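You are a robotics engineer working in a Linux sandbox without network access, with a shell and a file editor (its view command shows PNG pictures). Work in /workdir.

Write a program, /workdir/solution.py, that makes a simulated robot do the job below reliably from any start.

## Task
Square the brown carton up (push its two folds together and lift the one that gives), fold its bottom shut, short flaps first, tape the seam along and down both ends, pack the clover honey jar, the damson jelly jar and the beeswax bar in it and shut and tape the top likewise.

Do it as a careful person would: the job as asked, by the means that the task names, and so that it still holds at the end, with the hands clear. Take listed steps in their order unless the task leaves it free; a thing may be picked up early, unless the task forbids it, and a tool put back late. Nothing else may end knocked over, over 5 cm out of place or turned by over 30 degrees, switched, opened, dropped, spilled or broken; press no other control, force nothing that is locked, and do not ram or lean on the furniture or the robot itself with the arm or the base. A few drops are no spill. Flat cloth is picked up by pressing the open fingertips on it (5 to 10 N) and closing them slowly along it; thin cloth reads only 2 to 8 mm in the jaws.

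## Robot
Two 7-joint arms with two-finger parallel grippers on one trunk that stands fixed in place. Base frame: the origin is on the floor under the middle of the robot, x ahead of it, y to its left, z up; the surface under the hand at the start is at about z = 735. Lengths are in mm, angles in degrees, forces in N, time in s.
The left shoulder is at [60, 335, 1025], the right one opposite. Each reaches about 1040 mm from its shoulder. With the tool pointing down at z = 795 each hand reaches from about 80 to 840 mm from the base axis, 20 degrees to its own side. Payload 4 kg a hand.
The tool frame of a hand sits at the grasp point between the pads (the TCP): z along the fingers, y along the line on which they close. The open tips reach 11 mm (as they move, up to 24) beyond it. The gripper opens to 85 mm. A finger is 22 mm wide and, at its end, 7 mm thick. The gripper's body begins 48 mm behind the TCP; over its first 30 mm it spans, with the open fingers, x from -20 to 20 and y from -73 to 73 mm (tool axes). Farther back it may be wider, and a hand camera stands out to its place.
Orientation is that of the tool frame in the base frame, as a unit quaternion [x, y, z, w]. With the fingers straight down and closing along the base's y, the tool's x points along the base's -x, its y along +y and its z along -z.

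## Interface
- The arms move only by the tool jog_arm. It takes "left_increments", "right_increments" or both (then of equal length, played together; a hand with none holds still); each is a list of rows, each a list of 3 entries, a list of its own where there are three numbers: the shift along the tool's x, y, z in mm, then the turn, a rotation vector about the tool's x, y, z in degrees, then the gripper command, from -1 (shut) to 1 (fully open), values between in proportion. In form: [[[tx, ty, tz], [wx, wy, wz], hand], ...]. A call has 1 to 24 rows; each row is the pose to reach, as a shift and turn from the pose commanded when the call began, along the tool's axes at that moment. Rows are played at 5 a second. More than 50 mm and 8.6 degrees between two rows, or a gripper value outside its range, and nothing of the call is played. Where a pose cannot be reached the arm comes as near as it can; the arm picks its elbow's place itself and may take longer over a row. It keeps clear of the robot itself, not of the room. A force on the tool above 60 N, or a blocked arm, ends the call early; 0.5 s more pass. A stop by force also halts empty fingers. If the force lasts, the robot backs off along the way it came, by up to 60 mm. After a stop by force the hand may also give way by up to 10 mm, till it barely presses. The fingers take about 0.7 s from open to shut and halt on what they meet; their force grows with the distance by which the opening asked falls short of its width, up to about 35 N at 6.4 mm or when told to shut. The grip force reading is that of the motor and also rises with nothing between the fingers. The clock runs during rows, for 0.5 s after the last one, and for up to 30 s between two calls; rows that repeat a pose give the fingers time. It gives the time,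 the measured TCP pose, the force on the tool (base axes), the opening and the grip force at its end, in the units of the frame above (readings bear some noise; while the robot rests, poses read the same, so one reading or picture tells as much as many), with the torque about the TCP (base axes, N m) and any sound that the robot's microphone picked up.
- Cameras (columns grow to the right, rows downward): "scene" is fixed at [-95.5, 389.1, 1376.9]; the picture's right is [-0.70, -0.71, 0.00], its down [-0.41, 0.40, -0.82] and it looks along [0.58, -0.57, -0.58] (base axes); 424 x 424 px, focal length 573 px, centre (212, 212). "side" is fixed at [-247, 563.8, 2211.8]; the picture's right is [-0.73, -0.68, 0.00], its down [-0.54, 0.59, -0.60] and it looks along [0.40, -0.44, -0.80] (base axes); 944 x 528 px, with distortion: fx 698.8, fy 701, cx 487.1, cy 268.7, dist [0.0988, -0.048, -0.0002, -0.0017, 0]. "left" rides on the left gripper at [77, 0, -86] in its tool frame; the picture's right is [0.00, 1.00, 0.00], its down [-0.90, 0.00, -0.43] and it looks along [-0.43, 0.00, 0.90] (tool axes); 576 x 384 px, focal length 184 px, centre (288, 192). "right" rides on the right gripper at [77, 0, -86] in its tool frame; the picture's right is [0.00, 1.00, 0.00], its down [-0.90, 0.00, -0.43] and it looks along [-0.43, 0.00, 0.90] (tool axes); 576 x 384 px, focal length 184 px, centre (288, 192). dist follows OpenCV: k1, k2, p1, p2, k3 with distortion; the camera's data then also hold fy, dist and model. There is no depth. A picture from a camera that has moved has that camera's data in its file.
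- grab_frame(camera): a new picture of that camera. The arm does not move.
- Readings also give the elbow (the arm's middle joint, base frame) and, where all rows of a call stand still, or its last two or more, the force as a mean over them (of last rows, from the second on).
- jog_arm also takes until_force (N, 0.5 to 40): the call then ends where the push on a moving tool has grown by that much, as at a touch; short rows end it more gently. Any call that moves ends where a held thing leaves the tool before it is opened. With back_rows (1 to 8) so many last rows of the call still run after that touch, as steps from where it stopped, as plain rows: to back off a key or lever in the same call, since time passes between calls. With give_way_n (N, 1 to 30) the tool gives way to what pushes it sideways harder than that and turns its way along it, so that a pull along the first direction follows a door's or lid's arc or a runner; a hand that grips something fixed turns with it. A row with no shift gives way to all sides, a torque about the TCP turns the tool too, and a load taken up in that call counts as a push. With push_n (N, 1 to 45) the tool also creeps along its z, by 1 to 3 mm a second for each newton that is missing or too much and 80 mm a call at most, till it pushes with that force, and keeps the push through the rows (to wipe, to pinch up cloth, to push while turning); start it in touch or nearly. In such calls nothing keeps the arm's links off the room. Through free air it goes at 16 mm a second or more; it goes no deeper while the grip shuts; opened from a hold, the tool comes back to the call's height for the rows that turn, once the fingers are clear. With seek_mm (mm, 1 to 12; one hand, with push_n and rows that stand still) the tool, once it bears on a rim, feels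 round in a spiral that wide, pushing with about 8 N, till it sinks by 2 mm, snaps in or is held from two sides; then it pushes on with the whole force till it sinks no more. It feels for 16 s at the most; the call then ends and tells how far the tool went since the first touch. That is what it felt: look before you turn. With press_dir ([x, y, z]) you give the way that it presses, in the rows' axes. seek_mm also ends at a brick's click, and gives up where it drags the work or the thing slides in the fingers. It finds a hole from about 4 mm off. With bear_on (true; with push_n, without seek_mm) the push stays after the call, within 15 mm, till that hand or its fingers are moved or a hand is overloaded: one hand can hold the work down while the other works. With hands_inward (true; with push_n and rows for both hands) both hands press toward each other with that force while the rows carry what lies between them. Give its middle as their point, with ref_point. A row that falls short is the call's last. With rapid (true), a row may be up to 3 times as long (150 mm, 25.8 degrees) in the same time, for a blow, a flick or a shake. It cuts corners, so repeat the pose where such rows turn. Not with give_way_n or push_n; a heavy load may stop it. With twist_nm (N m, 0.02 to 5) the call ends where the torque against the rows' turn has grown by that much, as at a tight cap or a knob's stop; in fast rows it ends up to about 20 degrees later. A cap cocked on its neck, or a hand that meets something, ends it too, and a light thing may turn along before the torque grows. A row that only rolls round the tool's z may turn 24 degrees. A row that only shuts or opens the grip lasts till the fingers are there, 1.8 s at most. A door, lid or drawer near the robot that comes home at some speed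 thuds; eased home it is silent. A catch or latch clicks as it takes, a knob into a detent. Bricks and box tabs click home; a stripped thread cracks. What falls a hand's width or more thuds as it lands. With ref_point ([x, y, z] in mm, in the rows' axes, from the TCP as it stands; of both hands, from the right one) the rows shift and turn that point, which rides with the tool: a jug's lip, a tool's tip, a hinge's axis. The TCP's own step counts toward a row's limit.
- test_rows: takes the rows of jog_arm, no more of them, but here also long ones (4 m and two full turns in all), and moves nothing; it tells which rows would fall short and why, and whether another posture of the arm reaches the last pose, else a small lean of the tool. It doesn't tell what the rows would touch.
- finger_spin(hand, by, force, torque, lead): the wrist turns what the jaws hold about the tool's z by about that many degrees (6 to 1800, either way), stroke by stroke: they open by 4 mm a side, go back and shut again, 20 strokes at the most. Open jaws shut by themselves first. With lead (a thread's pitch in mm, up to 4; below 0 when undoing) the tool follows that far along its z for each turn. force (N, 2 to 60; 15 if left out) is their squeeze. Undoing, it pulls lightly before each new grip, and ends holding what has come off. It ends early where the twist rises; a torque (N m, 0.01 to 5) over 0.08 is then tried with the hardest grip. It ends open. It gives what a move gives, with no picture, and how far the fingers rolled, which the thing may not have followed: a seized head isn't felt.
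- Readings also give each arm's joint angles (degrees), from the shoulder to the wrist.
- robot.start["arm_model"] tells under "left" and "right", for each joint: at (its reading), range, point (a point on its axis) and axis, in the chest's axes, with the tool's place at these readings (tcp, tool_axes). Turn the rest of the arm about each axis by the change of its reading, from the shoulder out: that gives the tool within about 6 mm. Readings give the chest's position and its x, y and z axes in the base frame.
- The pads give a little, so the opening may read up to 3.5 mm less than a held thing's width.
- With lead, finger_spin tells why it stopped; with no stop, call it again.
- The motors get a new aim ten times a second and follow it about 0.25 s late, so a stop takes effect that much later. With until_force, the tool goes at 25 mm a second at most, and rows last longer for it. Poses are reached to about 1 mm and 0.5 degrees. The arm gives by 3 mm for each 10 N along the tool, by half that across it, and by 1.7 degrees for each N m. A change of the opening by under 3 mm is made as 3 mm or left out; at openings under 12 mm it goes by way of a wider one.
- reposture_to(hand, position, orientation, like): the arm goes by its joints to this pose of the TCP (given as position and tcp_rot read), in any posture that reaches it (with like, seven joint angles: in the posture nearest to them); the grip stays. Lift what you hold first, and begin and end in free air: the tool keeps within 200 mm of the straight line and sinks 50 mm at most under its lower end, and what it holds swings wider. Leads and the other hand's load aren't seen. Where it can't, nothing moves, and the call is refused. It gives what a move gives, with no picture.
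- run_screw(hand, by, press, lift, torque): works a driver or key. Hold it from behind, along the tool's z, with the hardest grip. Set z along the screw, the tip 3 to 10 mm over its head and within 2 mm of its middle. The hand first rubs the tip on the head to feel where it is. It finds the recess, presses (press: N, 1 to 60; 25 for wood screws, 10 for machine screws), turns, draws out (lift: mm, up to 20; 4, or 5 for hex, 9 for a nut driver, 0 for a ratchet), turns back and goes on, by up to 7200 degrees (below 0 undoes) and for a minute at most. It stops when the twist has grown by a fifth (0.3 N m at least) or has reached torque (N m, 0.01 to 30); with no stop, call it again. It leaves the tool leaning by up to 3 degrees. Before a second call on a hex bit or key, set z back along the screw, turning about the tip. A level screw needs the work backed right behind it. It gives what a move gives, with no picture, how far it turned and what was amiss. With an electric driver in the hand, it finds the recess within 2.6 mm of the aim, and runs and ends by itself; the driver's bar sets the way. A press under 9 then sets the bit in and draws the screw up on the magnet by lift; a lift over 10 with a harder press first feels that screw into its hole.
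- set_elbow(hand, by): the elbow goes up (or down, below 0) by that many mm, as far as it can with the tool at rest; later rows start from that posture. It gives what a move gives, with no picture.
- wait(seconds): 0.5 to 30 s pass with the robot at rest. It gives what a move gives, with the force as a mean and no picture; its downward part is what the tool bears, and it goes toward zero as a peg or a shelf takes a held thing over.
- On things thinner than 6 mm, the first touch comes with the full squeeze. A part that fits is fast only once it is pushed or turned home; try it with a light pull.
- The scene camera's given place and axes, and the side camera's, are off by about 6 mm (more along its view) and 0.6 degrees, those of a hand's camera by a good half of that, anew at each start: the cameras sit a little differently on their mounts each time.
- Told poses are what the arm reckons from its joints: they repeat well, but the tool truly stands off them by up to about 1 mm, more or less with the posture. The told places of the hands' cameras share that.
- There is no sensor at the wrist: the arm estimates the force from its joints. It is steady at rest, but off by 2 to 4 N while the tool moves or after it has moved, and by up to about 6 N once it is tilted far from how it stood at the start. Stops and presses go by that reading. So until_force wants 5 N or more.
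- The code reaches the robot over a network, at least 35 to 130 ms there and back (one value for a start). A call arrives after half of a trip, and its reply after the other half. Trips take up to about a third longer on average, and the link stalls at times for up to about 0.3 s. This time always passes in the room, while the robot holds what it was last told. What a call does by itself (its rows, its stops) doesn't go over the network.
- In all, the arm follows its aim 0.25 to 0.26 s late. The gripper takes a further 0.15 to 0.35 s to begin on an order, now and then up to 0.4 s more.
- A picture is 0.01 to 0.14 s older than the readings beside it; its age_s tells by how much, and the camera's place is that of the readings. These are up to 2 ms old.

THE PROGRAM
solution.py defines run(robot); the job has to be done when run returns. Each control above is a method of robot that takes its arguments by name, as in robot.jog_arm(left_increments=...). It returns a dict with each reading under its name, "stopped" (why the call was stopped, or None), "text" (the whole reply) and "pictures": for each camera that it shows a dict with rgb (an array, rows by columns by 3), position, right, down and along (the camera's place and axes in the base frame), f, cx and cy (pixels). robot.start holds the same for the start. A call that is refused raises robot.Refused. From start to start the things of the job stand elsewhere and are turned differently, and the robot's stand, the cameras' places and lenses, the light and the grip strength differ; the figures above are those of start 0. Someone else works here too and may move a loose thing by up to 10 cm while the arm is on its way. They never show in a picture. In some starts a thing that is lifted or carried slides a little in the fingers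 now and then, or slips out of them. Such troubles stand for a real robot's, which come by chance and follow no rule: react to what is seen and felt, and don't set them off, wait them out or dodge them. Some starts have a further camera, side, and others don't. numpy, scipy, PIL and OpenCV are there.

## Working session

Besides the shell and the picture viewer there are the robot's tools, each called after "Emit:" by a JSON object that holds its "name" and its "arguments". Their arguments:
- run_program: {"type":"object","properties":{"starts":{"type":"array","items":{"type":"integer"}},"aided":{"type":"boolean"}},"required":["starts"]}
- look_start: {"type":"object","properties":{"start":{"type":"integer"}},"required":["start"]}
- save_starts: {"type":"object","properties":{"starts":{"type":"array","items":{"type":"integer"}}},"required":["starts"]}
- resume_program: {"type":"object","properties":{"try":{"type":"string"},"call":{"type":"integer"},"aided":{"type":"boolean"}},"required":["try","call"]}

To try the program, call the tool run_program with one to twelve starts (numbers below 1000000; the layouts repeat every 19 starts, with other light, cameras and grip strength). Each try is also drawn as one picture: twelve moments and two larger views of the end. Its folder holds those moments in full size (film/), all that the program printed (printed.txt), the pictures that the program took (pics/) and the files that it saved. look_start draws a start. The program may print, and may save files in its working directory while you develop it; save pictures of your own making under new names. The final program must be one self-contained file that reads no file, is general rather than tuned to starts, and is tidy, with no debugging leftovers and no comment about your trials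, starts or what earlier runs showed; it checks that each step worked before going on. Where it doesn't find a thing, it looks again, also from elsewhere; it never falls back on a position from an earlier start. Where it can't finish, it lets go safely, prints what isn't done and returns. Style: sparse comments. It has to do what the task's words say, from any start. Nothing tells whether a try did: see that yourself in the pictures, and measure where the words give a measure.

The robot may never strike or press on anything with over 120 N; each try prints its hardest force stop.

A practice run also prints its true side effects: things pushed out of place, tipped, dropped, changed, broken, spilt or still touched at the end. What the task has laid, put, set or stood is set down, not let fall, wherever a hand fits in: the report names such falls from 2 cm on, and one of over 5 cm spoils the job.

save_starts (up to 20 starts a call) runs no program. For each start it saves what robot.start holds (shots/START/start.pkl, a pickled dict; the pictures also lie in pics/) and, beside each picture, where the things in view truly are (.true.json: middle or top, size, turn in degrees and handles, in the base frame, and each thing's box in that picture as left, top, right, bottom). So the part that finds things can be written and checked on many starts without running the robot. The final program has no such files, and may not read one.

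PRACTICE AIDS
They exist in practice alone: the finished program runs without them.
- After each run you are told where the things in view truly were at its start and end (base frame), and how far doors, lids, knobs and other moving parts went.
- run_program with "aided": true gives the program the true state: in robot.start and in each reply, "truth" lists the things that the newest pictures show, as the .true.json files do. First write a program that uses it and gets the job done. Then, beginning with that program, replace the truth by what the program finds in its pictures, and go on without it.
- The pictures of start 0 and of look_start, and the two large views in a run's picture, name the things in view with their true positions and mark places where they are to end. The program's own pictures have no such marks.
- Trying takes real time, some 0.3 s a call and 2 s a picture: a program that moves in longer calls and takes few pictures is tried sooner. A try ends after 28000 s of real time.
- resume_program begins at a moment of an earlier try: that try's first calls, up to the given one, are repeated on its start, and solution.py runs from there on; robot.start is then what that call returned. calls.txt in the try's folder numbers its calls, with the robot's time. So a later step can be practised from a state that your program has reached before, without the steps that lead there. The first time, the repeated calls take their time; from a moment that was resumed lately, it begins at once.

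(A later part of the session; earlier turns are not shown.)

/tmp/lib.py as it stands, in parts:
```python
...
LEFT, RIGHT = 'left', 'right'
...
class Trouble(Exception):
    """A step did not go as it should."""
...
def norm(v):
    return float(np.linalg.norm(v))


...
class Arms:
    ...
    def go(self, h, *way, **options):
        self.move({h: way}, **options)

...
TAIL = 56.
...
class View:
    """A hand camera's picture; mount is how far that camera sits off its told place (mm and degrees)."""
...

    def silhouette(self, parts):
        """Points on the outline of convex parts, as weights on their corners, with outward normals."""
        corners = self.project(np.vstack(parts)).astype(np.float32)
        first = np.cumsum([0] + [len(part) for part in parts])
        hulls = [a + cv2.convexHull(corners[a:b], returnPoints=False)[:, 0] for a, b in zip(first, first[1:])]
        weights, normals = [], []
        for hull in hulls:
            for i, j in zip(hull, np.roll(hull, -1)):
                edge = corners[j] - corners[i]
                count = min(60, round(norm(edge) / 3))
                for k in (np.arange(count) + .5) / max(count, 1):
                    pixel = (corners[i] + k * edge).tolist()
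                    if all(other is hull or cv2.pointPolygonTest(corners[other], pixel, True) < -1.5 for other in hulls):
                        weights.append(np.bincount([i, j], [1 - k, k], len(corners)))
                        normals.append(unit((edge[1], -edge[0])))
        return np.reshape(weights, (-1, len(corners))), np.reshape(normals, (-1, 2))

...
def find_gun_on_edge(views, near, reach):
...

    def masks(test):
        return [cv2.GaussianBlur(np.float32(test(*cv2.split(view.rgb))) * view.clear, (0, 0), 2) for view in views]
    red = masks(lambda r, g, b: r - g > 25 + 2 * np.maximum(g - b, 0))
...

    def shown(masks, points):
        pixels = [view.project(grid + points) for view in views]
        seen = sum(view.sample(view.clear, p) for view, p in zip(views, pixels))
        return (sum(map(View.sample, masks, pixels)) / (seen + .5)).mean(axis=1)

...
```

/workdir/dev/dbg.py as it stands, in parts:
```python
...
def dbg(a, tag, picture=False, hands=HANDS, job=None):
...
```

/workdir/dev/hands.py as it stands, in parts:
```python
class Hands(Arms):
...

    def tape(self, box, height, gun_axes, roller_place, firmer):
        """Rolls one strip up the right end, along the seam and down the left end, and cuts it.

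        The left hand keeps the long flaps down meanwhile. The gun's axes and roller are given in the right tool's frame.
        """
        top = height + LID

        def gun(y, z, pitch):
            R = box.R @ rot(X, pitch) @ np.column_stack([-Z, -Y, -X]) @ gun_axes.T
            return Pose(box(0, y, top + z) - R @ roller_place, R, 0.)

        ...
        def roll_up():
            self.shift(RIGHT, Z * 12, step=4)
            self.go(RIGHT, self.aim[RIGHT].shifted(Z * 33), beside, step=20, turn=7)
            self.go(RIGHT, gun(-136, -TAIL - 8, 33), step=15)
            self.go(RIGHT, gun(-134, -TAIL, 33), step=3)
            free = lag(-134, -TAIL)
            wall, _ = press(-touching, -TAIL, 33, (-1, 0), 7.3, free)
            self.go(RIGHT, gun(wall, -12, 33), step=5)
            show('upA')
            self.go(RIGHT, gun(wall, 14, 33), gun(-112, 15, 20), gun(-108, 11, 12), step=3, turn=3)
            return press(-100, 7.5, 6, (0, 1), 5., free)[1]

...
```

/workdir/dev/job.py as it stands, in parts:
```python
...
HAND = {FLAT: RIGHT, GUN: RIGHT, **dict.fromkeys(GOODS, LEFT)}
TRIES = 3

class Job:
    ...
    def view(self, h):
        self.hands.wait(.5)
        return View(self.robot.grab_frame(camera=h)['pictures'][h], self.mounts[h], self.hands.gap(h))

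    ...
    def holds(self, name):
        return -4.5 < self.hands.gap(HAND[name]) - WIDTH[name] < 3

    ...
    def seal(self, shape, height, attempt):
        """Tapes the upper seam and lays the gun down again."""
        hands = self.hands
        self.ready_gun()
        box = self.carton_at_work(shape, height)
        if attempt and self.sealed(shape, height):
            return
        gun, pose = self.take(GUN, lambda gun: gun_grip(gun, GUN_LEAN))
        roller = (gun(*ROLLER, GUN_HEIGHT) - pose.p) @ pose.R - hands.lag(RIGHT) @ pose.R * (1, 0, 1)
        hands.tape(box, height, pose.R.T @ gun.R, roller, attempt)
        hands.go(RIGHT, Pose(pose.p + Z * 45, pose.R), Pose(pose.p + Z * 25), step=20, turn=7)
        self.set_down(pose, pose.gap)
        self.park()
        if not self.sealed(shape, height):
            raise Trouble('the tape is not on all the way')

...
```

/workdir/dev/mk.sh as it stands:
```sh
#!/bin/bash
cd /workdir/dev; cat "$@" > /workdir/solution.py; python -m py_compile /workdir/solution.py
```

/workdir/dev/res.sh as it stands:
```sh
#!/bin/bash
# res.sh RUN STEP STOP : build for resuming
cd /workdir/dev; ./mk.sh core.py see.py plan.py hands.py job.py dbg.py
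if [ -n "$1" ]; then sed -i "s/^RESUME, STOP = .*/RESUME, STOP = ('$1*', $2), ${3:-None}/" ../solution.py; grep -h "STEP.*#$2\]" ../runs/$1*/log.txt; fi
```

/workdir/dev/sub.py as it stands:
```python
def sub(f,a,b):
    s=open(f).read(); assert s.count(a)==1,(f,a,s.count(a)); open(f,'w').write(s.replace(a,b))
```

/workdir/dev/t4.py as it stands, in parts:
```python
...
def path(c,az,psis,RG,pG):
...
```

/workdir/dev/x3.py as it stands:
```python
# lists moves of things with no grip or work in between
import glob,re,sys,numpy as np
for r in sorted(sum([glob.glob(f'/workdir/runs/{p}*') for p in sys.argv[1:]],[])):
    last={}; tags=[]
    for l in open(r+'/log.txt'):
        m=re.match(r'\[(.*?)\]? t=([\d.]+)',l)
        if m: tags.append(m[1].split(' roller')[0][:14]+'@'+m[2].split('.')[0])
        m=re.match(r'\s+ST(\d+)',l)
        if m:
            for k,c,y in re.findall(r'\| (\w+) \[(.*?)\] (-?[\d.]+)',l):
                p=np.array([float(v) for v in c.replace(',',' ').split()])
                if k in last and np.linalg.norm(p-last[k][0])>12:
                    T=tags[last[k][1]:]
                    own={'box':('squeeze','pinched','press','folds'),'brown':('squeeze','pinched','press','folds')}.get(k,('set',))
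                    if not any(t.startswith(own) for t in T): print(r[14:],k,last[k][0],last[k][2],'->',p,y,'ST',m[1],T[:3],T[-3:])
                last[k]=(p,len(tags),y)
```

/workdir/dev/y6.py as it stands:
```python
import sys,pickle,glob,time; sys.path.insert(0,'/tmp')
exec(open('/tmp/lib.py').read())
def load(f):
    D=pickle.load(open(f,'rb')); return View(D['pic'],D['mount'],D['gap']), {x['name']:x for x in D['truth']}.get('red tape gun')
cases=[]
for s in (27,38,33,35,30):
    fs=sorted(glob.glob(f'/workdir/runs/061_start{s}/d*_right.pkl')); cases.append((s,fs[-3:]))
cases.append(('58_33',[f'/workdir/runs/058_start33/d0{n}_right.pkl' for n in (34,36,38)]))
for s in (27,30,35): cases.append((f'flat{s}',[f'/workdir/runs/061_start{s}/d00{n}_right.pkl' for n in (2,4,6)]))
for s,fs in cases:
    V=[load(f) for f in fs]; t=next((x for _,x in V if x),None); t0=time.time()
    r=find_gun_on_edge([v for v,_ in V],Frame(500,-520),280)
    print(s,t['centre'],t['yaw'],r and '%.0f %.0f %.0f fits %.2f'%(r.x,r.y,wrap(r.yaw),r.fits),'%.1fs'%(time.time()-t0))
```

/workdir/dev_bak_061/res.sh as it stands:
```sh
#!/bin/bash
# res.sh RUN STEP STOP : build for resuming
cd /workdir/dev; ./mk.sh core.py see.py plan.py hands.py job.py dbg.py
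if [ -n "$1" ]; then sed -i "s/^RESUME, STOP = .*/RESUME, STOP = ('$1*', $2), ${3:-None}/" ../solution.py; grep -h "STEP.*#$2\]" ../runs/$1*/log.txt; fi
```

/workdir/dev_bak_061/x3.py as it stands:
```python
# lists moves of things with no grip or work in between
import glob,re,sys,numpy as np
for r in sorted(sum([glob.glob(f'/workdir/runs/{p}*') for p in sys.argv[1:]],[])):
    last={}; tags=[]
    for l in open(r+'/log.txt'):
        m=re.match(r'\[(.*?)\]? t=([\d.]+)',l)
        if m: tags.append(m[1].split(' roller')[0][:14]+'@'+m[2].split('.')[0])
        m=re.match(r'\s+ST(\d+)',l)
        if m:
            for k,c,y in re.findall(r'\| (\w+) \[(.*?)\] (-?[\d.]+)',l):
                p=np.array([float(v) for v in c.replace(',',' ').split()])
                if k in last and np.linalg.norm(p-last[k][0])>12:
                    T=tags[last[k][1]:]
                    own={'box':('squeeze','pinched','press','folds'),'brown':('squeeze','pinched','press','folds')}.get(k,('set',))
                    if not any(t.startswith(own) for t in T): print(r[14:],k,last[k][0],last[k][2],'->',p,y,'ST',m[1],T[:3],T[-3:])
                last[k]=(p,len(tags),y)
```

View /workdir/v/a.png

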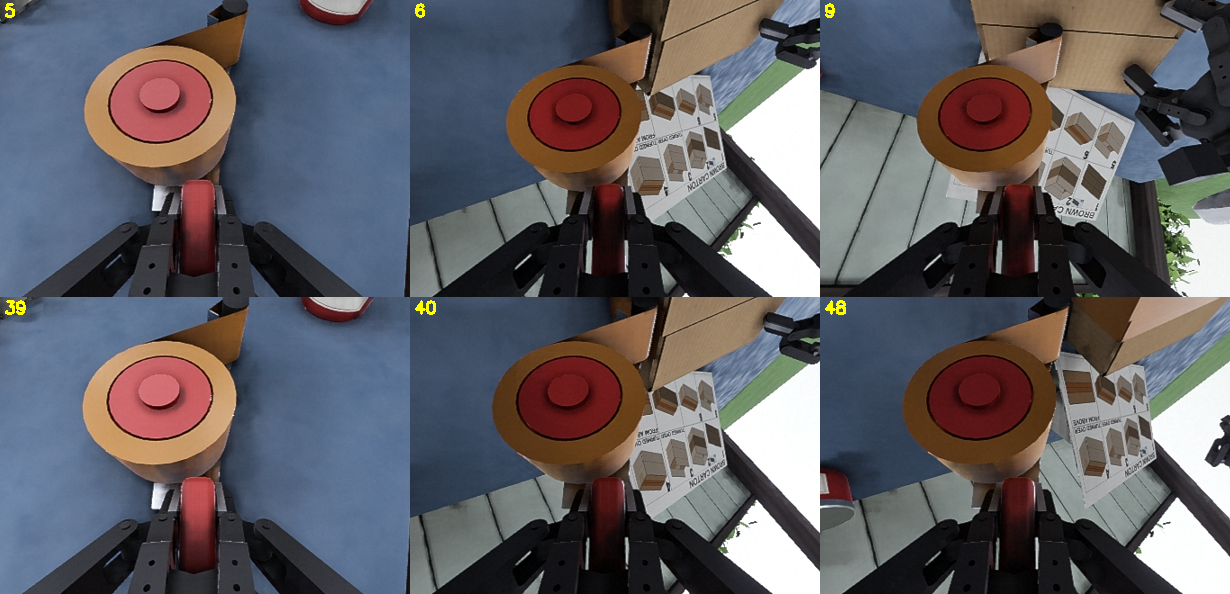

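```bash
cd /workdir/dev; cat > /tmp/p.py <<'EOF'
import sys,re; sys.path.insert(0,'/workdir/dev')
from sub import sub
sub('see.py', """    def silhouette(self, parts):""", '''    def red(self):
        red, green, blue = cv2.split(self.rgb)
        return (red - green > 22 + 2 * np.maximum(green - blue, 0)) * self.clear

    def warm(self):
        red, green, blue = cv2.split(self.rgb)
        return ((red - blue > 25) & (green > blue)) * self.clear

    def hub(self):
        """Where the picture shows the red hub of a gun that the hand holds."""
        count, _, sizes, middles = cv2.connectedComponentsWithStats(np.uint8(self.red()[30:200, 150:330]))
        return middles[max(range(1, count), key=lambda k: sizes[k, cv2.CC_STAT_AREA], default=0)]

    def silhouette(self, parts):''')
s=open('see.py').read()
a=s.index("\n    def masks(test):"); b=s.index("\n    def shown(masks")
s=s[:a]+"    red, warm = ([cv2.GaussianBlur(mask(view), (0, 0), 2) for view in views] for mask in (View.red, View.warm))\n"+s[b:]
open('see.py','w').write(s)
sub('hands.py', "roller_place, firmer):", "roller_place, firmer, check_grip):")
sub('hands.py', """            self.go(RIGHT, gun(-134, -TAIL, 33), step=3)
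""", """            check_grip()
            self.go(RIGHT, gun(-134, -TAIL, 33), step=3)
""")
sub('job.py', """        hands.tape(box, height, pose.R.T @ gun.R, roller, attempt)
""", """        hub = self.view(RIGHT).hub()

        def check_grip():
            slid = norm(self.view(RIGHT).hub() - hub)
            hands.dbg(f'HUB {hub} {slid:.1f}', False, [])
            if slid > 3.5:
                raise Trouble('the tape gun slid in the fingers')
        hands.tape(box, height, pose.R.T @ gun.R, roller, min(attempt, 2), check_grip)
""")
sub('job.py', "TRIES = 3", "TRIES = 5")
EOF
python /tmp/p.py; cat core.py see.py plan.py hands.py > /tmp/lib.py; python y6.py | cut -c1-90; cat > /tmp/t.py <<'EOF'
import pickle,glob
exec(open('/tmp/lib.py').read())
for f in sorted(glob.glob('/workdir/runs/066*/d*.pkl')):
    if any(k in f for k in ('straddle','upA','half','endtop','wallB','back')):
        D=pickle.load(open(f,'rb')); print(f[-16:],View(D['pic'],D['mount'],D['gap']).hub().round(1),end=' | ')
EOF
python /tmp/t.py
```

```text
27 [545.0, -468.0, 822.0] 111.0 540 -451 111 fits 0.75 1.2s
38 [526.0, -425.0, 822.0] 130.0 514 -412 130 fits 0.82 1.1s
33 [551.0, -584.0, 784.0] 135.0 527 -557 136 fits 0.84 1.1s
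35 [571.0, -574.0, 784.0] 103.0 567 -540 103 fits 0.79 1.1s
30 [353.0, -334.0, 787.0] 179.0 316 -331 178 fits 0.73 1.1s
58_33 [725.0, -532.0, 784.0] 163.0 692 -520 163 fits 0.84 1.1s
flat27 [568.0, -547.0, 764.0] 5.0 None 1.1s
flat30 [494.0, -613.0, 764.0] 5.0 None 1.1s
flat35 [464.0, -550.0, 764.0] 22.0 None 1.1s
005_straddle.pkl [87.9 82.4] | t50/d006_upA.pkl [92.2 96.7] | 50/d009_half.pkl [92.8 96.5] | /d012_endtop.pkl [93.  96.8] | 0/d013_wallB.pkl [93.8 96.3] | 50/d014_back.pkl [94.2 96.2] | 022_straddle.pkl [87.2 82.2] | t50/d023_upA.pkl [92.2 98.4] | 50/d026_half.pkl [93.3 98.1] | /d029_endtop.pkl [92.  98.3] | 0/d030_wallB.pkl [94.1 97.5] | 50/d031_back.pkl [94.  97.2] | 039_straddle.pkl [87.4 81.8] | t50/d040_upA.pkl [86.8 81.5] | 50/d043_half.pkl [86.8 81.5] | /d046_endtop.pkl [86.4 81.5] | 0/d047_wallB.pkl [87.2 81.1] | 50/d048_back.pkl [87.6 80.9] | 
```

```bash
cd /workdir/dev; python x3.py 065 2>&1 | cut -c1-170 | tail -12; ./res.sh
```

```text
065_start41 red [ 536. -443.  822.] 111 -> [ 428. -618.  764.] -7 ST 68 ['edge (531.3984@881', 'parked@887', 'roll gripped@894'] ['roll carried@912', 'toppled@919', 'park
065_start43 clover [581.  99. 768.] -84 -> [581.   4. 768.] -82 ST 37 ['again clover h@500', 'gripped@509'] ['again clover h@500', 'gripped@509']
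065_start43 red [ 520. -620.  764.] 5 -> [ 636. -608.  764.] 69 ST 57 ['again tape gun@736', 'gripped@745', 'straddle@751'] ['straddle@751', 'back@766', 'trouble@766']
065_start45 red [ 442. -621.  764.] 5 -> [ 496. -466.  823.] 122 ST 60 ['again tape gun@783', 'gripped@793', 'trouble@807'] ['again tape gun@783', 'gripped@793', 'trouble
065_start45 red [ 497. -466.  822.] 124 -> [ 426. -625.  764.] -18 ST 68 ['edge (487.2271@840', 'parked@847', 'roll gripped@854'] ['roll carried@872', 'toppled@880', 'par
065_start47 beeswax [634.  49. 747.] -162 -> [584.  91. 747.] -160 ST 10 ['again beeswax @51'] ['again beeswax @51']
065_start47 red [ 480. -621.  764.] 5 -> [ 516. -456.  822.] 118 ST 38 ['again tape gun@428', 'gripped@437', 'trouble@451'] ['again tape gun@428', 'gripped@437', 'trouble
065_start47 red [ 516. -456.  822.] 118 -> [ 570. -556.  784.] 118 ST 39 ['parked@460'] ['parked@460']
065_start47 red [ 570. -556.  784.] 118 -> [ 454. -638.  764.] -25 ST 53 ['edge (553.9186@484', 'parked@489', 'roll gripped@496'] ['roll carried@512', 'toppled@519', 'par
065_start49 red [ 494. -613.  764.] 5 -> [ 549. -461.  822.] 108 ST 29 ['again tape gun@313', 'gripped@323', 'trouble@336'] ['again tape gun@313', 'gripped@323', 'trouble
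065_start49 red [ 549. -459.  822.] 109 -> [ 429. -632.  764.] -11 ST 44 ['edge (547.3139@368', 'parked@373', 'roll gripped@379'] ['roll carried@397', 'toppled@404', 'par
065_start50 red [ 500. -620.  764.] 25 -> [ 631. -576.  764.] 95 ST 26 ['again tape gun@296', 'gripped@305', 'straddle@311'] ['elbow@381', 'back@388', 'trouble@392']
```

Emit:
{"name": "run_program", "arguments": {"starts": [51,52,53,54,55,56,57,58,59,60,61,66], "aided": true}}

```text
start 51: the program ran to its end; ended at 973 s after 477 calls; force stops 0; side effects: none; picture: runs/067_start51/film.png
truly, at the start (base frame, mm): brown carton middle [472.0, -126.0, 737.0], turned -116.0 degrees; clover honey jar middle [563.0, 66.0, 768.0], turned -37.0 degrees; brown carton inside top [432.0, -106.0, 813.0], turned -116.0 degrees; damson jelly jar middle [414.0, 99.0, 768.0], turned 169.0 degrees; beeswax bar middle [667.0, 196.0, 747.0], turned -54.0 degrees; brown carton back top flap middle [486.0, -300.0, 746.0], turned to 0.0 degrees (shut 90.0, open 0.0); brown carton back wall middle [406.0, -261.0, 746.0], turned to 178.0 degrees (shut 90.0, open 0.0); brown carton front top flap middle [552.0, -165.0, 737.0], turned to 0.0 degrees (shut 90.0, open 0.0); brown carton left top flap middle [564.0, -132.0, 743.0], turned to 0.0 degrees (shut 90.0, open 0.0); brown carton left wall middle [487.0, -94.0, 743.0], turned to 2.0 degrees (shut 90.0, open 0.0); brown carton back bottom flap middle [326.0, -222.0, 746.0], turned to 0.0 degrees (shut 90.0, open 0.0); brown carton right bottom flap middle [314.0, -255.0, 739.0], turned to -0.0 degrees (shut 90.0, open 0.0); brown carton front bottom flap middle [392.0, -87.0, 737.0], turned to 0.0 degrees (shut 90.0, open 0.0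); brown carton left bottom flap middle [411.0, -57.0, 743.0], turned to 0.0 degrees (shut 90.0, open 0.0); carton leaflet middle [746.0, -117.0, 868.0], turned -82.0 degrees; red tape gun middle [531.0, -538.0, 764.0], turned -14.0 degrees
truly, at the end (base frame, mm): brown carton middle [515.0, -173.0, 787.0], turned -67.0 degrees; clover honey jar middle [416.0, -134.0, 775.0], turned 46.0 degrees; brown carton inside top [444.0, -203.0, 743.0], turned -67.0 degrees; damson jelly jar middle [477.0, -276.0, 775.0], turned 178.0 degrees; beeswax bar middle [446.0, -203.0, 754.0], turned -67.0 degrees; brown carton right top flap middle [472.0, -274.0, 834.0], turned to 90.0 degrees (shut 90.0, open 0.0); brown carton right wall middle [488.0, -309.0, 787.0], turned to 87.5 degrees (shut 90.0, open 0.0); red tape gun middle [532.0, -537.0, 764.0], turned -14.0 degrees; brown carton back top flap middle [411.0, -223.0, 838.0], turned to 90.2 degrees (shut 90.0, open 0.0); brown carton left top flap middle [418.0, -137.0, 834.0], turned to 90.0 degrees (shut 90.0, open 0.0); brown carton front top flap middle [480.0, -188.0, 838.0], turned to 90.3 degrees (shut 90.0, open 0.0); brown carton left wall middle [402.0, -103.0, 787.0], turned to 87.5 degrees (shut 90.0, open 0.0); brown carton back wall middle [376.0, -238.0, 787.0], turned to 92.5 degrees (shut 90.0, open 0.0); brown carton back bottom flap middle [411.0, -223.0, 737.0], turned to 90.0 degrees (shut 90.0, open 0.0); brown carton left bottom flap middle [418.0, -137.0, 740.0], turned to 89.7 degrees (shut 90.0, open 0.0); brown carton front bottom flap middle [480.0, -188.0, 737.0], turned to 90.0 degrees (shut 90.0, open 0.0)
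truly, parts that move: brown carton back top flap turns from 90 (shut) to 0 (open) degrees: 0 at the start, -0.4 to 90.3 on the way, 90.2 at the end; brown carton back wall turns from 90 (shut) to 0 (open) degrees: 178 at the start, 46.8 to 178 on the way, 92.5 at the end; brown carton front top flap turns from 90 (shut) to 0 (open) degrees: 0 at the start, 0 to 90.9 on the way, 90.3 at the end; brown carton left top flap turns from 90 (shut) to 0 (open) degrees: 0 at the start, 0 to 111.5 on the way, 90 at the end; brown carton left wall turns from 90 (shut) to 0 (open) degrees: 2 at the start, 2 to 133.2 on the way, 87.5 at the end; brown carton back bottom flap turns from 90 (shut) to 0 (open) degrees: 0 at the start, 0 to 90.3 on the way, 90 at the end; brown carton right bottom flap turns from 90 (shut) to 0 (open) degrees: -0 at the start, -0 to 148.7 on the way, 89.7 at the end; brown carton front bottom flap turns from 90 (shut) to 0 (open) degrees: 0 at the start, 0 to 90.3 on the way, 90 at the end
Done.
real 1759

start 52: the program ran to its end; ended at 976 s after 465 calls; force stops 0; side effects: none; picture: runs/067_start52/film.png
truly, at the start (base frame, mm): brown carton middle [323.0, -162.0, 737.0], turned -17.0 degrees; clover honey jar middle [436.0, 174.0, 768.0], turned -170.0 degrees; brown carton inside top [310.0, -205.0, 813.0], turned -17.0 degrees; damson jelly jar middle [426.0, 15.0, 768.0], turned -87.0 degrees; beeswax bar middle [337.0, 189.0, 747.0], turned 137.0 degrees; brown carton back bottom flap middle [441.0, -290.0, 746.0], turned to 0.0 degrees (shut 90.0, open 0.0); brown carton back wall middle [466.0, -205.0, 746.0], turned to 178.0 degrees (shut 90.0, open 0.0); brown carton back top flap middle [492.0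, -120.0, 746.0], turned to 0.0 degrees (shut 90.0, open 0.0); carton leaflet middle [723.0, -143.0, 868.0], turned -97.0 degrees; brown carton front bottom flap middle [297.0, -247.0, 737.0], turned to 0.0 degrees (shut 90.0, open 0.0); brown carton front top flap middle [348.0, -77.0, 737.0], turned to 0.0 degrees (shut 90.0, open 0.0); brown carton left bottom flap middle [265.0, -233.0, 743.0], turned to 0.0 degrees (shut 90.0, open 0.0); brown carton left top flap middle [313.0, -71.0, 743.0], turned to 0.0 degrees (shut 90.0, open 0.0); brown carton left wall middle [289.0, -152.0, 743.0], turned to 2.0 degrees (shut 90.0, open 0.0); red tape gun middle [387.0, -609.0, 764.0], turned 11.0 degrees
truly, at the end (base frame, mm): brown carton middle [515.0, -174.0, 787.0], turned -66.0 degrees; brown carton inside top [445.0, -205.0, 743.0], turned -66.0 degrees; damson jelly jar middle [476.0, -276.0, 775.0], turned -77.0 degrees; brown carton right top flap middle [475.0, -274.0, 834.0], turned to 90.0 degrees (shut 90.0, open 0.0); brown carton right wall middle [491.0, -309.0, 787.0], turned to 88.5 degrees (shut 90.0, open 0.0); red tape gun middle [388.0, -610.0, 764.0], turned 10.0 degrees; brown carton back top flap middle [411.0, -224.0, 838.0], turned to 90.2 degrees (shut 90.0, open 0.0); brown carton left top flap middle [417.0, -139.0, 834.0], turned to 90.0 degrees (shut 90.0, open 0.0); brown carton front top flap middle [480.0, -189.0, 838.0], turned to 90.3 degrees (shut 90.0, open 0.0); brown carton left wall middle [401.0, -104.0, 787.0], turned to 88.5 degrees (shut 90.0, open 0.0); brown carton back wall middle [376.0, -239.0, 787.0], turned to 91.5 degrees (shut 90.0, open 0.0); brown carton back bottom flap middle [411.0, -224.0, 737.0], turned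 to 90.0 degrees (shut 90.0, open 0.0); brown carton left bottom flap middle [417.0, -139.0, 740.0], turned to 89.7 degrees (shut 90.0, open 0.0); brown carton front bottom flap middle [480.0, -189.0, 737.0], turned to 90.0 degrees (shut 90.0, open 0.0)
truly, parts that move: brown carton back bottom flap turns from 90 (shut) to 0 (open) degrees: 0 at the start, 0 to 90.4 on the way, 90 at the end; brown carton back wall turns from 90 (shut) to 0 (open) degrees: 178 at the start, 46.3 to 178 on the way, 91.5 at the end; brown carton back top flap turns from 90 (shut) to 0 (open) degrees: 0 at the start, -1.2 to 90.3 on the way, 90.2 at the end; brown carton front bottom flap turns from 90 (shut) to 0 (open) degrees: 0 at the start, 0 to 90.4 on the way, 90 at the end; brown carton front top flap turns from 90 (shut) to 0 (open) degrees: 0 at the start, 0 to 91.2 on the way, 90.3 at the end; brown carton left bottom flap turns from 90 (shut) to 0 (open) degrees: 0 at the start, 0 to 150.8 on the way, 89.7 at the end; brown carton left top flap turns from 90 (shut) to 0 (open) degrees: 0 at the start, 0 to 111.4 on the way, 90 at the end; brown carton left wall turns from 90 (shut) to 0 (open) degrees: 2 at the start, 2 to 133.7 on the way, 88.5 at the end
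Done.
real 1814

start 53: the program ran to its end; ended at 993 s after 474 calls; force stops 0; side effects: none; picture: runs/067_start53/film.png
truly, at the start (base frame, mm): brown carton middle [428.0, -140.0, 737.0], turned -111.0 degrees; clover honey jar middle [437.0, 109.0, 768.0], turned 63.0 degrees; brown carton inside top [387.0, -124.0, 813.0], turned -111.0 degrees; damson jelly jar middle [444.0, 205.0, 768.0], turned -12.0 degrees; beeswax bar middle [323.0, 107.0, 747.0], turned -31.0 degrees; brown carton back top flap middle [456.0, -312.0, 746.0], turned to 0.0 degrees (shut 90.0, open 0.0); brown carton back wall middle [374.0, -279.0, 746.0], turned to 178.0 degrees (shut 90.0, open 0.0); brown carton right top flap middle [440.0, -343.0, 739.0], turned to -0.0 degrees (shut 90.0, open 0.0); brown carton right wall middle [361.0, -312.0, 739.0], turned to 2.0 degrees (shut 90.0, open 0.0); brown carton front top flap middle [511.0, -172.0, 737.0], turned to 0.0 degrees (shut 90.0, open 0.0); brown carton left top flap middle [520.0, -138.0, 743.0], turned to 0.0 degrees (shut 90.0, open 0.0); brown carton left wall middle [441.0, -107.0, 743.0], turned to 2.0 degrees (shut 90.0, open 0.0); brown carton back bottom flap middle [291.0, -247.0, 746.0], turned to 0.0 degrees (shut 90.0, open 0.0); brown carton right bottom flap middle [282.0, -281.0, 739.0], turned to -0.0 degrees (shut 90.0, open 0.0); brown carton front bottom flap middle [346.0, -107.0, 737.0], turned to 0.0 degrees (shut 90.0, open 0.0); carton leaflet middle [701.0, -67.0, 868.0], turned -85.0 degrees
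truly, at the end (base frame, mm): brown carton middle [515.0, -174.0, 787.0], turned -67.0 degrees; clover honey jar middle [415.0, -135.0, 775.0], turned 116.0 degrees; brown carton inside top [444.0, -204.0, 743.0], turned -67.0 degrees; damson jelly jar middle [476.0, -277.0, 775.0], turned -4.0 degrees; beeswax bar middle [445.0, -206.0, 754.0], turned -67.0 degrees; brown carton right top flap middle [473.0, -275.0, 834.0], turned to 90.0 degrees (shut 90.0, open 0.0); red tape gun middle [451.0, -559.0, 764.0], turned 21.0 degrees; brown carton right wall middle [489.0, -310.0, 787.0], turned to 87.5 degrees (shut 90.0, open 0.0); brown carton back top flap middle [411.0, -224.0, 838.0], turned to 90.3 degrees (shut 90.0, open 0.0); brown carton left top flap middle [418.0, -138.0, 834.0], turned to 90.0 degrees (shut 90.0, open 0.0); brown carton front top flap middle [480.0, -189.0, 838.0], turned to 90.3 degrees (shut 90.0, open 0.0); brown carton left wall middle [402.0, -104.0, 787.0], turned to 87.5 degrees (shut 90.0, open 0.0); brown carton back wall middle [376.0, -239.0, 787.0], turned to 92.5 degrees (shut 90.0, open 0.0); brown carton right bottom flap middle [473.0, -275.0, 740.0], turned to 89.7 degrees (shut 90.0, open 0.0); carton leaflet middle [701.0, -67.0, 868.0], turned -85.0 degrees; brown carton back bottom flap middle [411.0, -224.0, 737.0], turned to 90.0 degrees (shut 90.0, open 0.0)
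truly, parts that move: brown carton back top flap turns from 90 (shut) to 0 (open) degrees: 0 at the start, -0.1 to 90.3 on the way, 90.3 at the end; brown carton back wall turns from 90 (shut) to 0 (open) degrees: 178 at the start, 46.8 to 178 on the way, 92.5 at the end; brown carton right top flap turns from 90 (shut) to 0 (open) degrees: -0 at the start, -0 to 111.2 on the way, 90 at the end; brown carton right wall turns from 90 (shut) to 0 (open) degrees: 2 at the start, 2 to 133.2 on the way, 87.5 at the end; brown carton front top flap turns from 90 (shut) to 0 (open) degrees: 0 at the start, 0 to 90.9 on the way, 90.3 at the end; brown carton left top flap turns from 90 (shut) to 0 (open) degrees: 0 at the start, 0 to 111.7 on the way, 90 at the end; brown carton left wall turns from 90 (shut) to 0 (open) degrees: 2 at the start, 2 to 133.2 on the way, 87.5 at the end; brown carton back bottom flap turns from 90 (shut) to 0 (open) degrees: 0 at the start, 0 to 90.3 on the way, 90 at the end
Done.
real 1802

start 54: the program ran to its end; ended at 1145 s after 565 calls; force stops 0; side effects: none; picture: runs/067_start54/film.png
truly, at the start (base frame, mm): clover honey jar middle [325.0, 24.0, 768.0], turned 59.0 degrees; brown carton inside top [441.0, -212.0, 813.0], turned -126.0 degrees; damson jelly jar middle [532.0, 102.0, 768.0], turned 0.0 degrees; beeswax bar middle [440.0, -16.0, 747.0], turned -23.0 degrees; brown carton back wall middle [390.0, -360.0, 746.0], turned to 178.0 degrees (shut 90.0, open 0.0); brown carton back top flap middle [462.0, -412.0, 746.0], turned to 0.0 degrees (shut 90.0, open 0.0); brown carton left wall middle [498.0, -210.0, 743.0], turned to 2.0 degrees (shut 90.0, open 0.0); brown carton right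 wall middle [369.0, -388.0, 739.0], turned to 2.0 degrees (shut 90.0, open 0.0); brown carton back bottom flap middle [318.0, -308.0, 746.0], turned to 0.0 degrees (shut 90.0, open 0.0); brown carton front top flap middle [550.0, -290.0, 737.0], turned to 0.0 degrees (shut 90.0, open 0.0); brown carton left top flap middle [567.0, -259.0, 743.0], turned to 0.0 degrees (shut 90.0, open 0.0); brown carton right top flap middle [438.0, -438.0, 739.0], turned to -0.0 degrees (shut 90.0, open 0.0); brown carton front bottom flap middle [406.0, -186.0, 737.0], turned to 0.0 degrees (shut 90.0, open 0.0); brown carton left bottom flap middle [429.0, -160.0, 743.0], turned to 0.0 degrees (shut 90.0, open 0.0); brown carton right bottom flap middle [300.0, -338.0, 739.0], turned to -0.0 degrees (shut 90.0, open 0.0); red tape gun middle [464.0, -550.0, 764.0], turned 22.0 degrees
truly, at the end (base frame, mm): brown carton middle [515.0, -175.0, 787.0], turned -67.0 degrees; clover honey jar middle [414.0, -137.0, 775.0], turned 69.0 degrees; brown carton inside top [445.0, -205.0, 743.0], turned -67.0 degrees; damson jelly jar middle [476.0, -278.0, 775.0], turned 8.0 degrees; beeswax bar middle [445.0, -209.0, 754.0], turned -67.0 degrees; brown carton right top flap middle [473.0, -276.0, 834.0], turned to 90.0 degrees (shut 90.0, open 0.0); red tape gun middle [464.0, -549.0, 764.0], turned 22.0 degrees; brown carton right wall middle [490.0, -311.0, 787.0], turned to 87.5 degrees (shut 90.0, open 0.0); brown carton back top flap middle [412.0, -226.0, 838.0], turned to 90.3 degrees (shut 90.0, open 0.0); brown carton left top flap middle [418.0, -140.0, 834.0], turned to 90.0 degrees (shut 90.0, open 0.0); brown carton front top flap middle [480.0, -190.0, 838.0], turned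 to 90.3 degrees (shut 90.0, open 0.0); brown carton left wall middle [402.0, -105.0, 787.0], turned to 87.5 degrees (shut 90.0, open 0.0); brown carton back wall middle [376.0, -241.0, 787.0], turned to 92.5 degrees (shut 90.0, open 0.0); brown carton right bottom flap middle [473.0, -276.0, 740.0], turned to 89.7 degrees (shut 90.0, open 0.0); brown carton back bottom flap middle [412.0, -226.0, 737.0], turned to 90.0 degrees (shut 90.0, open 0.0); brown carton left bottom flap middle [418.0, -140.0, 740.0], turned to 89.7 degrees (shut 90.0, open 0.0)
truly, parts that move: brown carton back wall turns from 90 (shut) to 0 (open) degrees: 178 at the start, 46.3 to 178 on the way, 92.5 at the end; brown carton back top flap turns from 90 (shut) to 0 (open) degrees: 0 at the start, -0.2 to 90.3 on the way, 90.3 at the end; brown carton left wall turns from 90 (shut) to 0 (open) degrees: 2 at the start, 2 to 133.7 on the way, 87.5 at the end; brown carton right wall turns from 90 (shut) to 0 (open) degrees: 2 at the start, 2 to 133.7 on the way, 87.5 at the end; brown carton back bottom flap turns from 90 (shut) to 0 (open) degrees: 0 at the start, 0 to 90.3 on the way, 90 at the end; brown carton front top flap turns from 90 (shut) to 0 (open) degrees: 0 at the start, 0 to 90.9 on the way, 90.3 at the end; brown carton left top flap turns from 90 (shut) to 0 (open) degrees: 0 at the start, 0 to 111.4 on the way, 90 at the end; brown carton right top flap turns from 90 (shut) to 0 (open) degrees: -0 at the start, -0 to 110.7 on the way, 90 at the end
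Trouble at "make room": stopped in row 11 (left hand): the held thing left the tool; the commanded pose is now the measured one
Trouble at "tape the bottom": stopped in row 10 (right hand): the held thing left the tool; the commanded pose is now the measured one
Done.
real 2073

start 55: the program ran to its end; ended at 889 s after 433 calls; force stops 0; side effects: none; picture: runs/067_start55/film.png
truly, at the start (base frame, mm): brown carton middle [612.0, -71.0, 737.0], turned -95.0 degrees; clover honey jar middle [412.0, 215.0, 768.0], turned -101.0 degrees; brown carton inside top [568.0, -67.0, 813.0], turned -95.0 degrees; damson jelly jar middle [498.0, 113.0, 768.0], turned 60.0 degrees; beeswax bar middle [643.0, 248.0, 747.0], turned 86.0 degrees; brown carton back bottom flap middle [510.0, -212.0, 746.0], turned to 0.0 degrees (shut 90.0, open 0.0); brown carton back wall middle [599.0, -220.0, 746.0], turned to 178.0 degrees (shut 90.0, open 0.0); brown carton front bottom flap middle [524.0, -63.0, 737.0], turned to 0.0 degrees (shut 90.0, open 0.0); brown carton right bottom flap middle [511.0, -247.0, 739.0], turned to -0.0 degrees (shut 90.0, open 0.0); brown carton left bottom flap middle [531.0, -28.0, 743.0], turned to 0.0 degrees (shut 90.0, open 0.0); brown carton right wall middle [596.0, -255.0, 739.0], turned to 2.0 degrees (shut 90.0, open 0.0); brown carton left wall middle [615.0, -36.0, 743.0], turned to 2.0 degrees (shut 90.0, open 0.0); brown carton back top flap middle [687.0, -228.0, 746.0], turned to 0.0 degrees (shut 90.0, open 0.0); brown carton front top flap middle [701.0, -78.0, 737.0], turned to 0.0 degrees (shut 90.0, open 0.0); brown carton right top flap middle [680.0, -262.0, 739.0], turned to -0.0 degrees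 (shut 90.0, open 0.0); brown carton left top flap middle [700.0, -43.0, 743.0], turned to 0.0 degrees (shut 90.0, open 0.0)
truly, at the end (base frame, mm): brown carton middle [522.0, -174.0, 787.0], turned -67.0 degrees; clover honey jar middle [421.0, -137.0, 775.0], turned -93.0 degrees; brown carton inside top [452.0, -204.0, 743.0], turned -67.0 degrees; damson jelly jar middle [482.0, -279.0, 775.0], turned 68.0 degrees; beeswax bar middle [451.0, -208.0, 754.0], turned 113.0 degrees; brown carton right top flap middle [480.0, -274.0, 834.0], turned to 90.0 degrees (shut 90.0, open 0.0); red tape gun middle [541.0, -433.0, 764.0], turned 13.0 degrees; brown carton right wall middle [496.0, -309.0, 787.0], turned to 88.1 degrees (shut 90.0, open 0.0); brown carton back top flap middle [418.0, -223.0, 838.0], turned to 90.3 degrees (shut 90.0, open 0.0); brown carton left top flap middle [424.0, -138.0, 834.0], turned to 90.0 degrees (shut 90.0, open 0.0); brown carton front top flap middle [487.0, -189.0, 838.0], turned to 90.3 degrees (shut 90.0, open 0.0); brown carton left wall middle [408.0, -103.0, 787.0], turned to 88.1 degrees (shut 90.0, open 0.0); brown carton back wall middle [383.0, -238.0, 787.0], turned to 91.9 degrees (shut 90.0, open 0.0); brown carton right bottom flap middle [480.0, -274.0, 740.0], turned to 89.7 degrees (shut 90.0, open 0.0); brown carton back bottom flap middle [418.0, -223.0, 737.0], turned to 90.0 degrees (shut 90.0, open 0.0); brown carton left bottom flap middle [424.0, -138.0, 740.0], turned to 89.7 degrees (shut 90.0, open 0.0)
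truly, parts that move: brown carton back bottom flap turns from 90 (shut) to 0 (open) degrees: 0 at the start, 0 to 90.3 on the way, 90 at the end; brown carton back wall turns from 90 (shut) to 0 (open) degrees: 178 at the start, 45.9 to 178 on the way, 91.9 at the end; brown carton front bottom flap turns from 90 (shut) to 0 (open) degrees: 0 at the start, 0 to 90.3 on the way, 90 at the end; brown carton right bottom flap turns from 90 (shut) to 0 (open) degrees: -0 at the start, -0 to 148.6 on the way, 89.7 at the end; brown carton left bottom flap turns from 90 (shut) to 0 (open) degrees: 0 at the start, 0 to 149.6 on the way, 89.7 at the end; brown carton right wall turns from 90 (shut) to 0 (open) degrees: 2 at the start, 2 to 134.1 on the way, 88.1 at the end; brown carton left wall turns from 90 (shut) to 0 (open) degrees: 2 at the start, 2 to 134.1 on the way, 88.1 at the end; brown carton back top flap turns from 90 (shut) to 0 (open) degrees: 0 at the start, 0 to 90.3 on the way, 90.3 at the end
Done.
real 1653

start 56: the program ran to its end; ended at 1079 s after 553 calls; force stops 0; side effects: none; picture: runs/067_start56/film.png
truly, at the start (base frame, mm): brown carton middle [412.0, -56.0, 737.0], turned -63.0 degrees; clover honey jar middle [483.0, 136.0, 768.0], turned 15.0 degrees; brown carton inside top [372.0, -76.0, 813.0], turned -63.0 degrees; damson jelly jar middle [612.0, 239.0, 768.0], turned -117.0 degrees; beeswax bar middle [598.0, 31.0, 747.0], turned 172.0 degrees; brown carton back wall middle [479.0, -190.0, 746.0], turned to 178.0 degrees (shut 90.0, open 0.0); brown carton back top flap middle [558.0, -150.0, 746.0], turned to 0.0 degrees (shut 90.0, open 0.0); brown carton back bottom flap middle [400.0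, -230.0, 746.0], turned to 0.0 degrees (shut 90.0, open 0.0); brown carton left top flap middle [472.0, 14.0, 743.0], turned to 0.0 degrees (shut 90.0, open 0.0); brown carton front top flap middle [491.0, -16.0, 737.0], turned to 0.0 degrees (shut 90.0, open 0.0); red tape gun middle [492.0, -424.0, 764.0], turned 26.0 degrees; brown carton left wall middle [396.0, -24.0, 743.0], turned to 2.0 degrees (shut 90.0, open 0.0); brown carton front bottom flap middle [332.0, -96.0, 737.0], turned to 0.0 degrees (shut 90.0, open 0.0); brown carton left bottom flap middle [320.0, -63.0, 743.0], turned to 0.0 degrees (shut 90.0, open 0.0); carton leaflet middle [798.0, -58.0, 868.0], turned -97.0 degrees
truly, at the end (base frame, mm): brown carton middle [516.0, -174.0, 787.0], turned -67.0 degrees; clover honey jar middle [415.0, -134.0, 775.0], turned 22.0 degrees; brown carton inside top [445.0, -204.0, 743.0], turned -67.0 degrees; damson jelly jar middle [476.0, -277.0, 775.0], turned -112.0 degrees; beeswax bar middle [444.0, -203.0, 754.0], turned 113.0 degrees; brown carton right top flap middle [474.0, -274.0, 834.0], turned to 90.0 degrees (shut 90.0, open 0.0); red tape gun middle [493.0, -422.0, 764.0], turned 27.0 degrees; brown carton right wall middle [490.0, -309.0, 787.0], turned to 88.2 degrees (shut 90.0, open 0.0); brown carton back top flap middle [411.0, -223.0, 838.0], turned to 90.2 degrees (shut 90.0, open 0.0); brown carton left top flap middle [418.0, -138.0, 834.0], turned to 90.0 degrees (shut 90.0, open 0.0); brown carton front top flap middle [481.0, -189.0, 838.0], turned to 90.3 degrees (shut 90.0, open 0.0); brown carton left wall middle [402.0, -103.0, 787.0], turned to 88.2 degrees (shut 90.0, open 0.0); brown carton back wall middle [376.0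, -238.0, 787.0], turned to 91.8 degrees (shut 90.0, open 0.0); brown carton back bottom flap middle [411.0, -223.0, 737.0], turned to 90.0 degrees (shut 90.0, open 0.0); brown carton left bottom flap middle [418.0, -138.0, 740.0], turned to 89.7 degrees (shut 90.0, open 0.0); brown carton front bottom flap middle [481.0, -189.0, 737.0], turned to 90.0 degrees (shut 90.0, open 0.0)
truly, parts that move: brown carton back wall turns from 90 (shut) to 0 (open) degrees: 178 at the start, 46 to 178 on the way, 91.8 at the end; brown carton back top flap turns from 90 (shut) to 0 (open) degrees: 0 at the start, -0.2 to 90.3 on the way, 90.2 at the end; brown carton back bottom flap turns from 90 (shut) to 0 (open) degrees: 0 at the start, 0 to 90.3 on the way, 90 at the end; brown carton left top flap turns from 90 (shut) to 0 (open) degrees: 0 at the start, 0 to 111.7 on the way, 90 at the end; brown carton front top flap turns from 90 (shut) to 0 (open) degrees: 0 at the start, 0 to 91.1 on the way, 90.3 at the end; brown carton left wall turns from 90 (shut) to 0 (open) degrees: 2 at the start, 2 to 134 on the way, 88.2 at the end; brown carton front bottom flap turns from 90 (shut) to 0 (open) degrees: 0 at the start, 0 to 90.3 on the way, 90 at the end; brown carton left bottom flap turns from 90 (shut) to 0 (open) degrees: 0 at the start, 0 to 148.5 on the way, 89.7 at the end
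Trouble at "tape the bottom": stopped in row 4 (right hand): the held thing left the tool; the commanded pose is now the measured one
Trouble at "pack the damson jelly jar": stopped in row 5 (left hand): the held thing left the tool; the commanded pose is now the measured one
Done.
real 1854

start 57: the program ran to its end; ended at 941 s after 470 calls; force stops 0; side effects: none; picture: runs/067_start57/film.png
truly, at the start (base frame, mm): brown carton middle [499.0, -106.0, 737.0], turned -100.0 degrees; clover honey jar middle [410.0, 66.0, 768.0], turned 76.0 degrees; brown carton inside top [455.0, -98.0, 813.0], turned -100.0 degrees; damson jelly jar middle [304.0, 23.0, 768.0], turned 44.0 degrees; beeswax bar middle [659.0, 29.0, 747.0], turned 131.0 degrees; brown carton back wall middle [473.0, -254.0, 746.0], turned to 178.0 degrees (shut 90.0, open 0.0); brown carton right wall middle [467.0, -289.0, 739.0], turned to 2.0 degrees (shut 90.0, open 0.0); brown carton back top flap middle [560.0, -269.0, 746.0], turned to 0.0 degrees (shut 90.0, open 0.0); brown carton back bottom flap middle [385.0, -238.0, 746.0], turned to 0.0 degrees (shut 90.0, open 0.0); brown carton right top flap middle [550.0, -303.0, 739.0], turned to -0.0 degrees (shut 90.0, open 0.0); brown carton right bottom flap middle [383.0, -274.0, 739.0], turned to -0.0 degrees (shut 90.0, open 0.0); brown carton left wall middle [505.0, -72.0, 743.0], turned to 2.0 degrees (shut 90.0, open 0.0); carton leaflet middle [738.0, -300.0, 868.0], turned -90.0 degrees; brown carton front top flap middle [586.0, -122.0, 737.0], turned to 0.0 degrees (shut 90.0, open 0.0); brown carton left bottom flap middle [421.0, -57.0, 743.0], turned to 0.0 degrees (shut 90.0, open 0.0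); brown carton front bottom flap middle [411.0, -91.0, 737.0], turned to 0.0 degrees (shut 90.0, open 0.0)
truly, at the end (base frame, mm): brown carton middle [515.0, -174.0, 787.0], turned -67.0 degrees; clover honey jar middle [415.0, -135.0, 775.0], turned 84.0 degrees; brown carton inside top [445.0, -204.0, 743.0], turned -67.0 degrees; damson jelly jar middle [475.0, -277.0, 775.0], turned 51.0 degrees; beeswax bar middle [445.0, -206.0, 754.0], turned 113.0 degrees; brown carton right top flap middle [473.0, -275.0, 834.0], turned to 90.0 degrees (shut 90.0, open 0.0); brown carton right wall middle [489.0, -310.0, 787.0], turned to 87.5 degrees (shut 90.0, open 0.0); red tape gun middle [454.0, -590.0, 764.0], turned 2.0 degrees; brown carton back top flap middle [411.0, -225.0, 838.0], turned to 90.3 degrees (shut 90.0, open 0.0); brown carton left top flap middle [419.0, -138.0, 834.0], turned to 90.0 degrees (shut 90.0, open 0.0); brown carton front top flap middle [480.0, -189.0, 838.0], turned to 90.3 degrees (shut 90.0, open 0.0); brown carton left wall middle [402.0, -104.0, 787.0], turned to 87.5 degrees (shut 90.0, open 0.0); brown carton back wall middle [376.0, -239.0, 787.0], turned to 92.5 degrees (shut 90.0, open 0.0); brown carton right bottom flap middle [473.0, -275.0, 740.0], turned to 89.7 degrees (shut 90.0, open 0.0); carton leaflet middle [738.0, -300.0, 868.0], turned -90.0 degrees; brown carton back bottom flap middle [411.0, -225.0, 737.0], turned to 90.0 degrees (shut 90.0, open 0.0)
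truly, parts that move: brown carton back wall turns from 90 (shut) to 0 (open) degrees: 178 at the start, 46.5 to 178 on the way, 92.5 at the end; brown carton right wall turns from 90 (shut) to 0 (open) degrees: 2 at the start, 2 to 133.5 on the way, 87.5 at the end; brown carton back top flap turns from 90 (shut) to 0 (open) degrees: 0 at the start, 0 to 90.3 on the way, 90.3 at the end; brown carton back bottom flap turns from 90 (shut) to 0 (open) degrees: 0 at the start, 0 to 90.3 on the way, 90 at the end; brown carton right top flap turns from 90 (shut) to 0 (open) degrees: -0 at the start, -0 to 111.1 on the way, 90 at the end; brown carton right bottom flap turns from 90 (shut) to 0 (open) degrees: -0 at the start, -0 to 149 on the way, 89.7 at the end; brown carton left wall turns from 90 (shut) to 0 (open) degrees: 2 at the start, 2 to 133.5 on the way, 87.5 at the end; brown carton front top flap turns from 90 (shut) to 0 (open) degrees: 0 at the start, 0 to 90.9 on the way, 90.3 at the end
Done.
real 1715

start 58: the program ran to its end; ended at 978 s after 451 calls; force stops 0; side effects: none; picture: runs/067_start58/film.png
truly, at the start (base frame, mm): brown carton middle [350.0, 59.0, 737.0], turned -59.0 degrees; clover honey jar middle [514.0, 164.0, 768.0], turned -23.0 degrees; brown carton inside top [311.0, 36.0, 813.0], turned -59.0 degrees; damson jelly jar middle [458.0, 269.0, 768.0], turned 63.0 degrees; beeswax bar middle [297.0, 303.0, 747.0], turned 15.0 degrees; brown carton back wall middle [427.0, -70.0, 746.0], turned to 178.0 degrees (shut 90.0, open 0.0); brown carton back top flap middle [503.0, -24.0, 746.0], turned to 0.0 degrees (shut 90.0, open 0.0); brown carton back bottom flap middle [351.0, -116.0,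 746.0], turned to 0.0 degrees (shut 90.0, open 0.0); brown carton front top flap middle [426.0, 105.0, 737.0], turned to 0.0 degrees (shut 90.0, open 0.0); brown carton left wall middle [331.0, 89.0, 743.0], turned to 2.0 degrees (shut 90.0, open 0.0); brown carton left top flap middle [404.0, 133.0, 743.0], turned to 0.0 degrees (shut 90.0, open 0.0); brown carton front bottom flap middle [273.0, 13.0, 737.0], turned to 0.0 degrees (shut 90.0, open 0.0); carton leaflet middle [736.0, -140.0, 868.0], turned -97.0 degrees; brown carton left bottom flap middle [259.0, 45.0, 743.0], turned to 0.0 degrees (shut 90.0, open 0.0); red tape gun middle [406.0, -430.0, 764.0], turned 19.0 degrees
truly, at the end (base frame, mm): brown carton middle [516.0, -174.0, 787.0], turned -67.0 degrees; clover honey jar middle [413.0, -139.0, 775.0], turned -15.0 degrees; brown carton inside top [445.0, -204.0, 743.0], turned -67.0 degrees; damson jelly jar middle [475.0, -281.0, 775.0], turned 71.0 degrees; beeswax bar middle [445.0, -209.0, 754.0], turned 113.0 degrees; brown carton right top flap middle [473.0, -275.0, 834.0], turned to 90.0 degrees (shut 90.0, open 0.0); red tape gun middle [406.0, -431.0, 764.0], turned 19.0 degrees; brown carton right wall middle [489.0, -310.0, 787.0], turned to 87.5 degrees (shut 90.0, open 0.0); brown carton back top flap middle [412.0, -224.0, 838.0], turned to 90.3 degrees (shut 90.0, open 0.0); brown carton left top flap middle [419.0, -138.0, 834.0], turned to 90.0 degrees (shut 90.0, open 0.0); brown carton front top flap middle [480.0, -189.0, 838.0], turned to 90.3 degrees (shut 90.0, open 0.0); brown carton left wall middle [402.0, -104.0, 787.0], turned to 87.5 degrees (shut 90.0, open 0.0); brown carton back wall middle [377.0, -239.0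, 787.0], turned to 92.5 degrees (shut 90.0, open 0.0); brown carton back bottom flap middle [412.0, -224.0, 737.0], turned to 90.0 degrees (shut 90.0, open 0.0); brown carton left bottom flap middle [419.0, -138.0, 740.0], turned to 89.7 degrees (shut 90.0, open 0.0); brown carton front bottom flap middle [480.0, -189.0, 737.0], turned to 90.0 degrees (shut 90.0, open 0.0)
truly, parts that move: brown carton back wall turns from 90 (shut) to 0 (open) degrees: 178 at the start, 47.6 to 178 on the way, 92.5 at the end; brown carton back top flap turns from 90 (shut) to 0 (open) degrees: 0 at the start, -0.3 to 90.3 on the way, 90.3 at the end; brown carton back bottom flap turns from 90 (shut) to 0 (open) degrees: 0 at the start, 0 to 90.3 on the way, 90 at the end; brown carton front top flap turns from 90 (shut) to 0 (open) degrees: 0 at the start, 0 to 90.9 on the way, 90.3 at the end; brown carton left wall turns from 90 (shut) to 0 (open) degrees: 2 at the start, 2 to 132.4 on the way, 87.5 at the end; brown carton left top flap turns from 90 (shut) to 0 (open) degrees: 0 at the start, 0 to 110.7 on the way, 90 at the end; brown carton front bottom flap turns from 90 (shut) to 0 (open) degrees: 0 at the start, 0 to 90.3 on the way, 90 at the end; brown carton left bottom flap turns from 90 (shut) to 0 (open) degrees: 0 at the start, 0 to 148.8 on the way, 89.7 at the end
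Done.
real 1781

start 59: the program ran to its end; ended at 1079 s after 538 calls; force stops 0; side effects: none; picture: runs/067_start59/film.png
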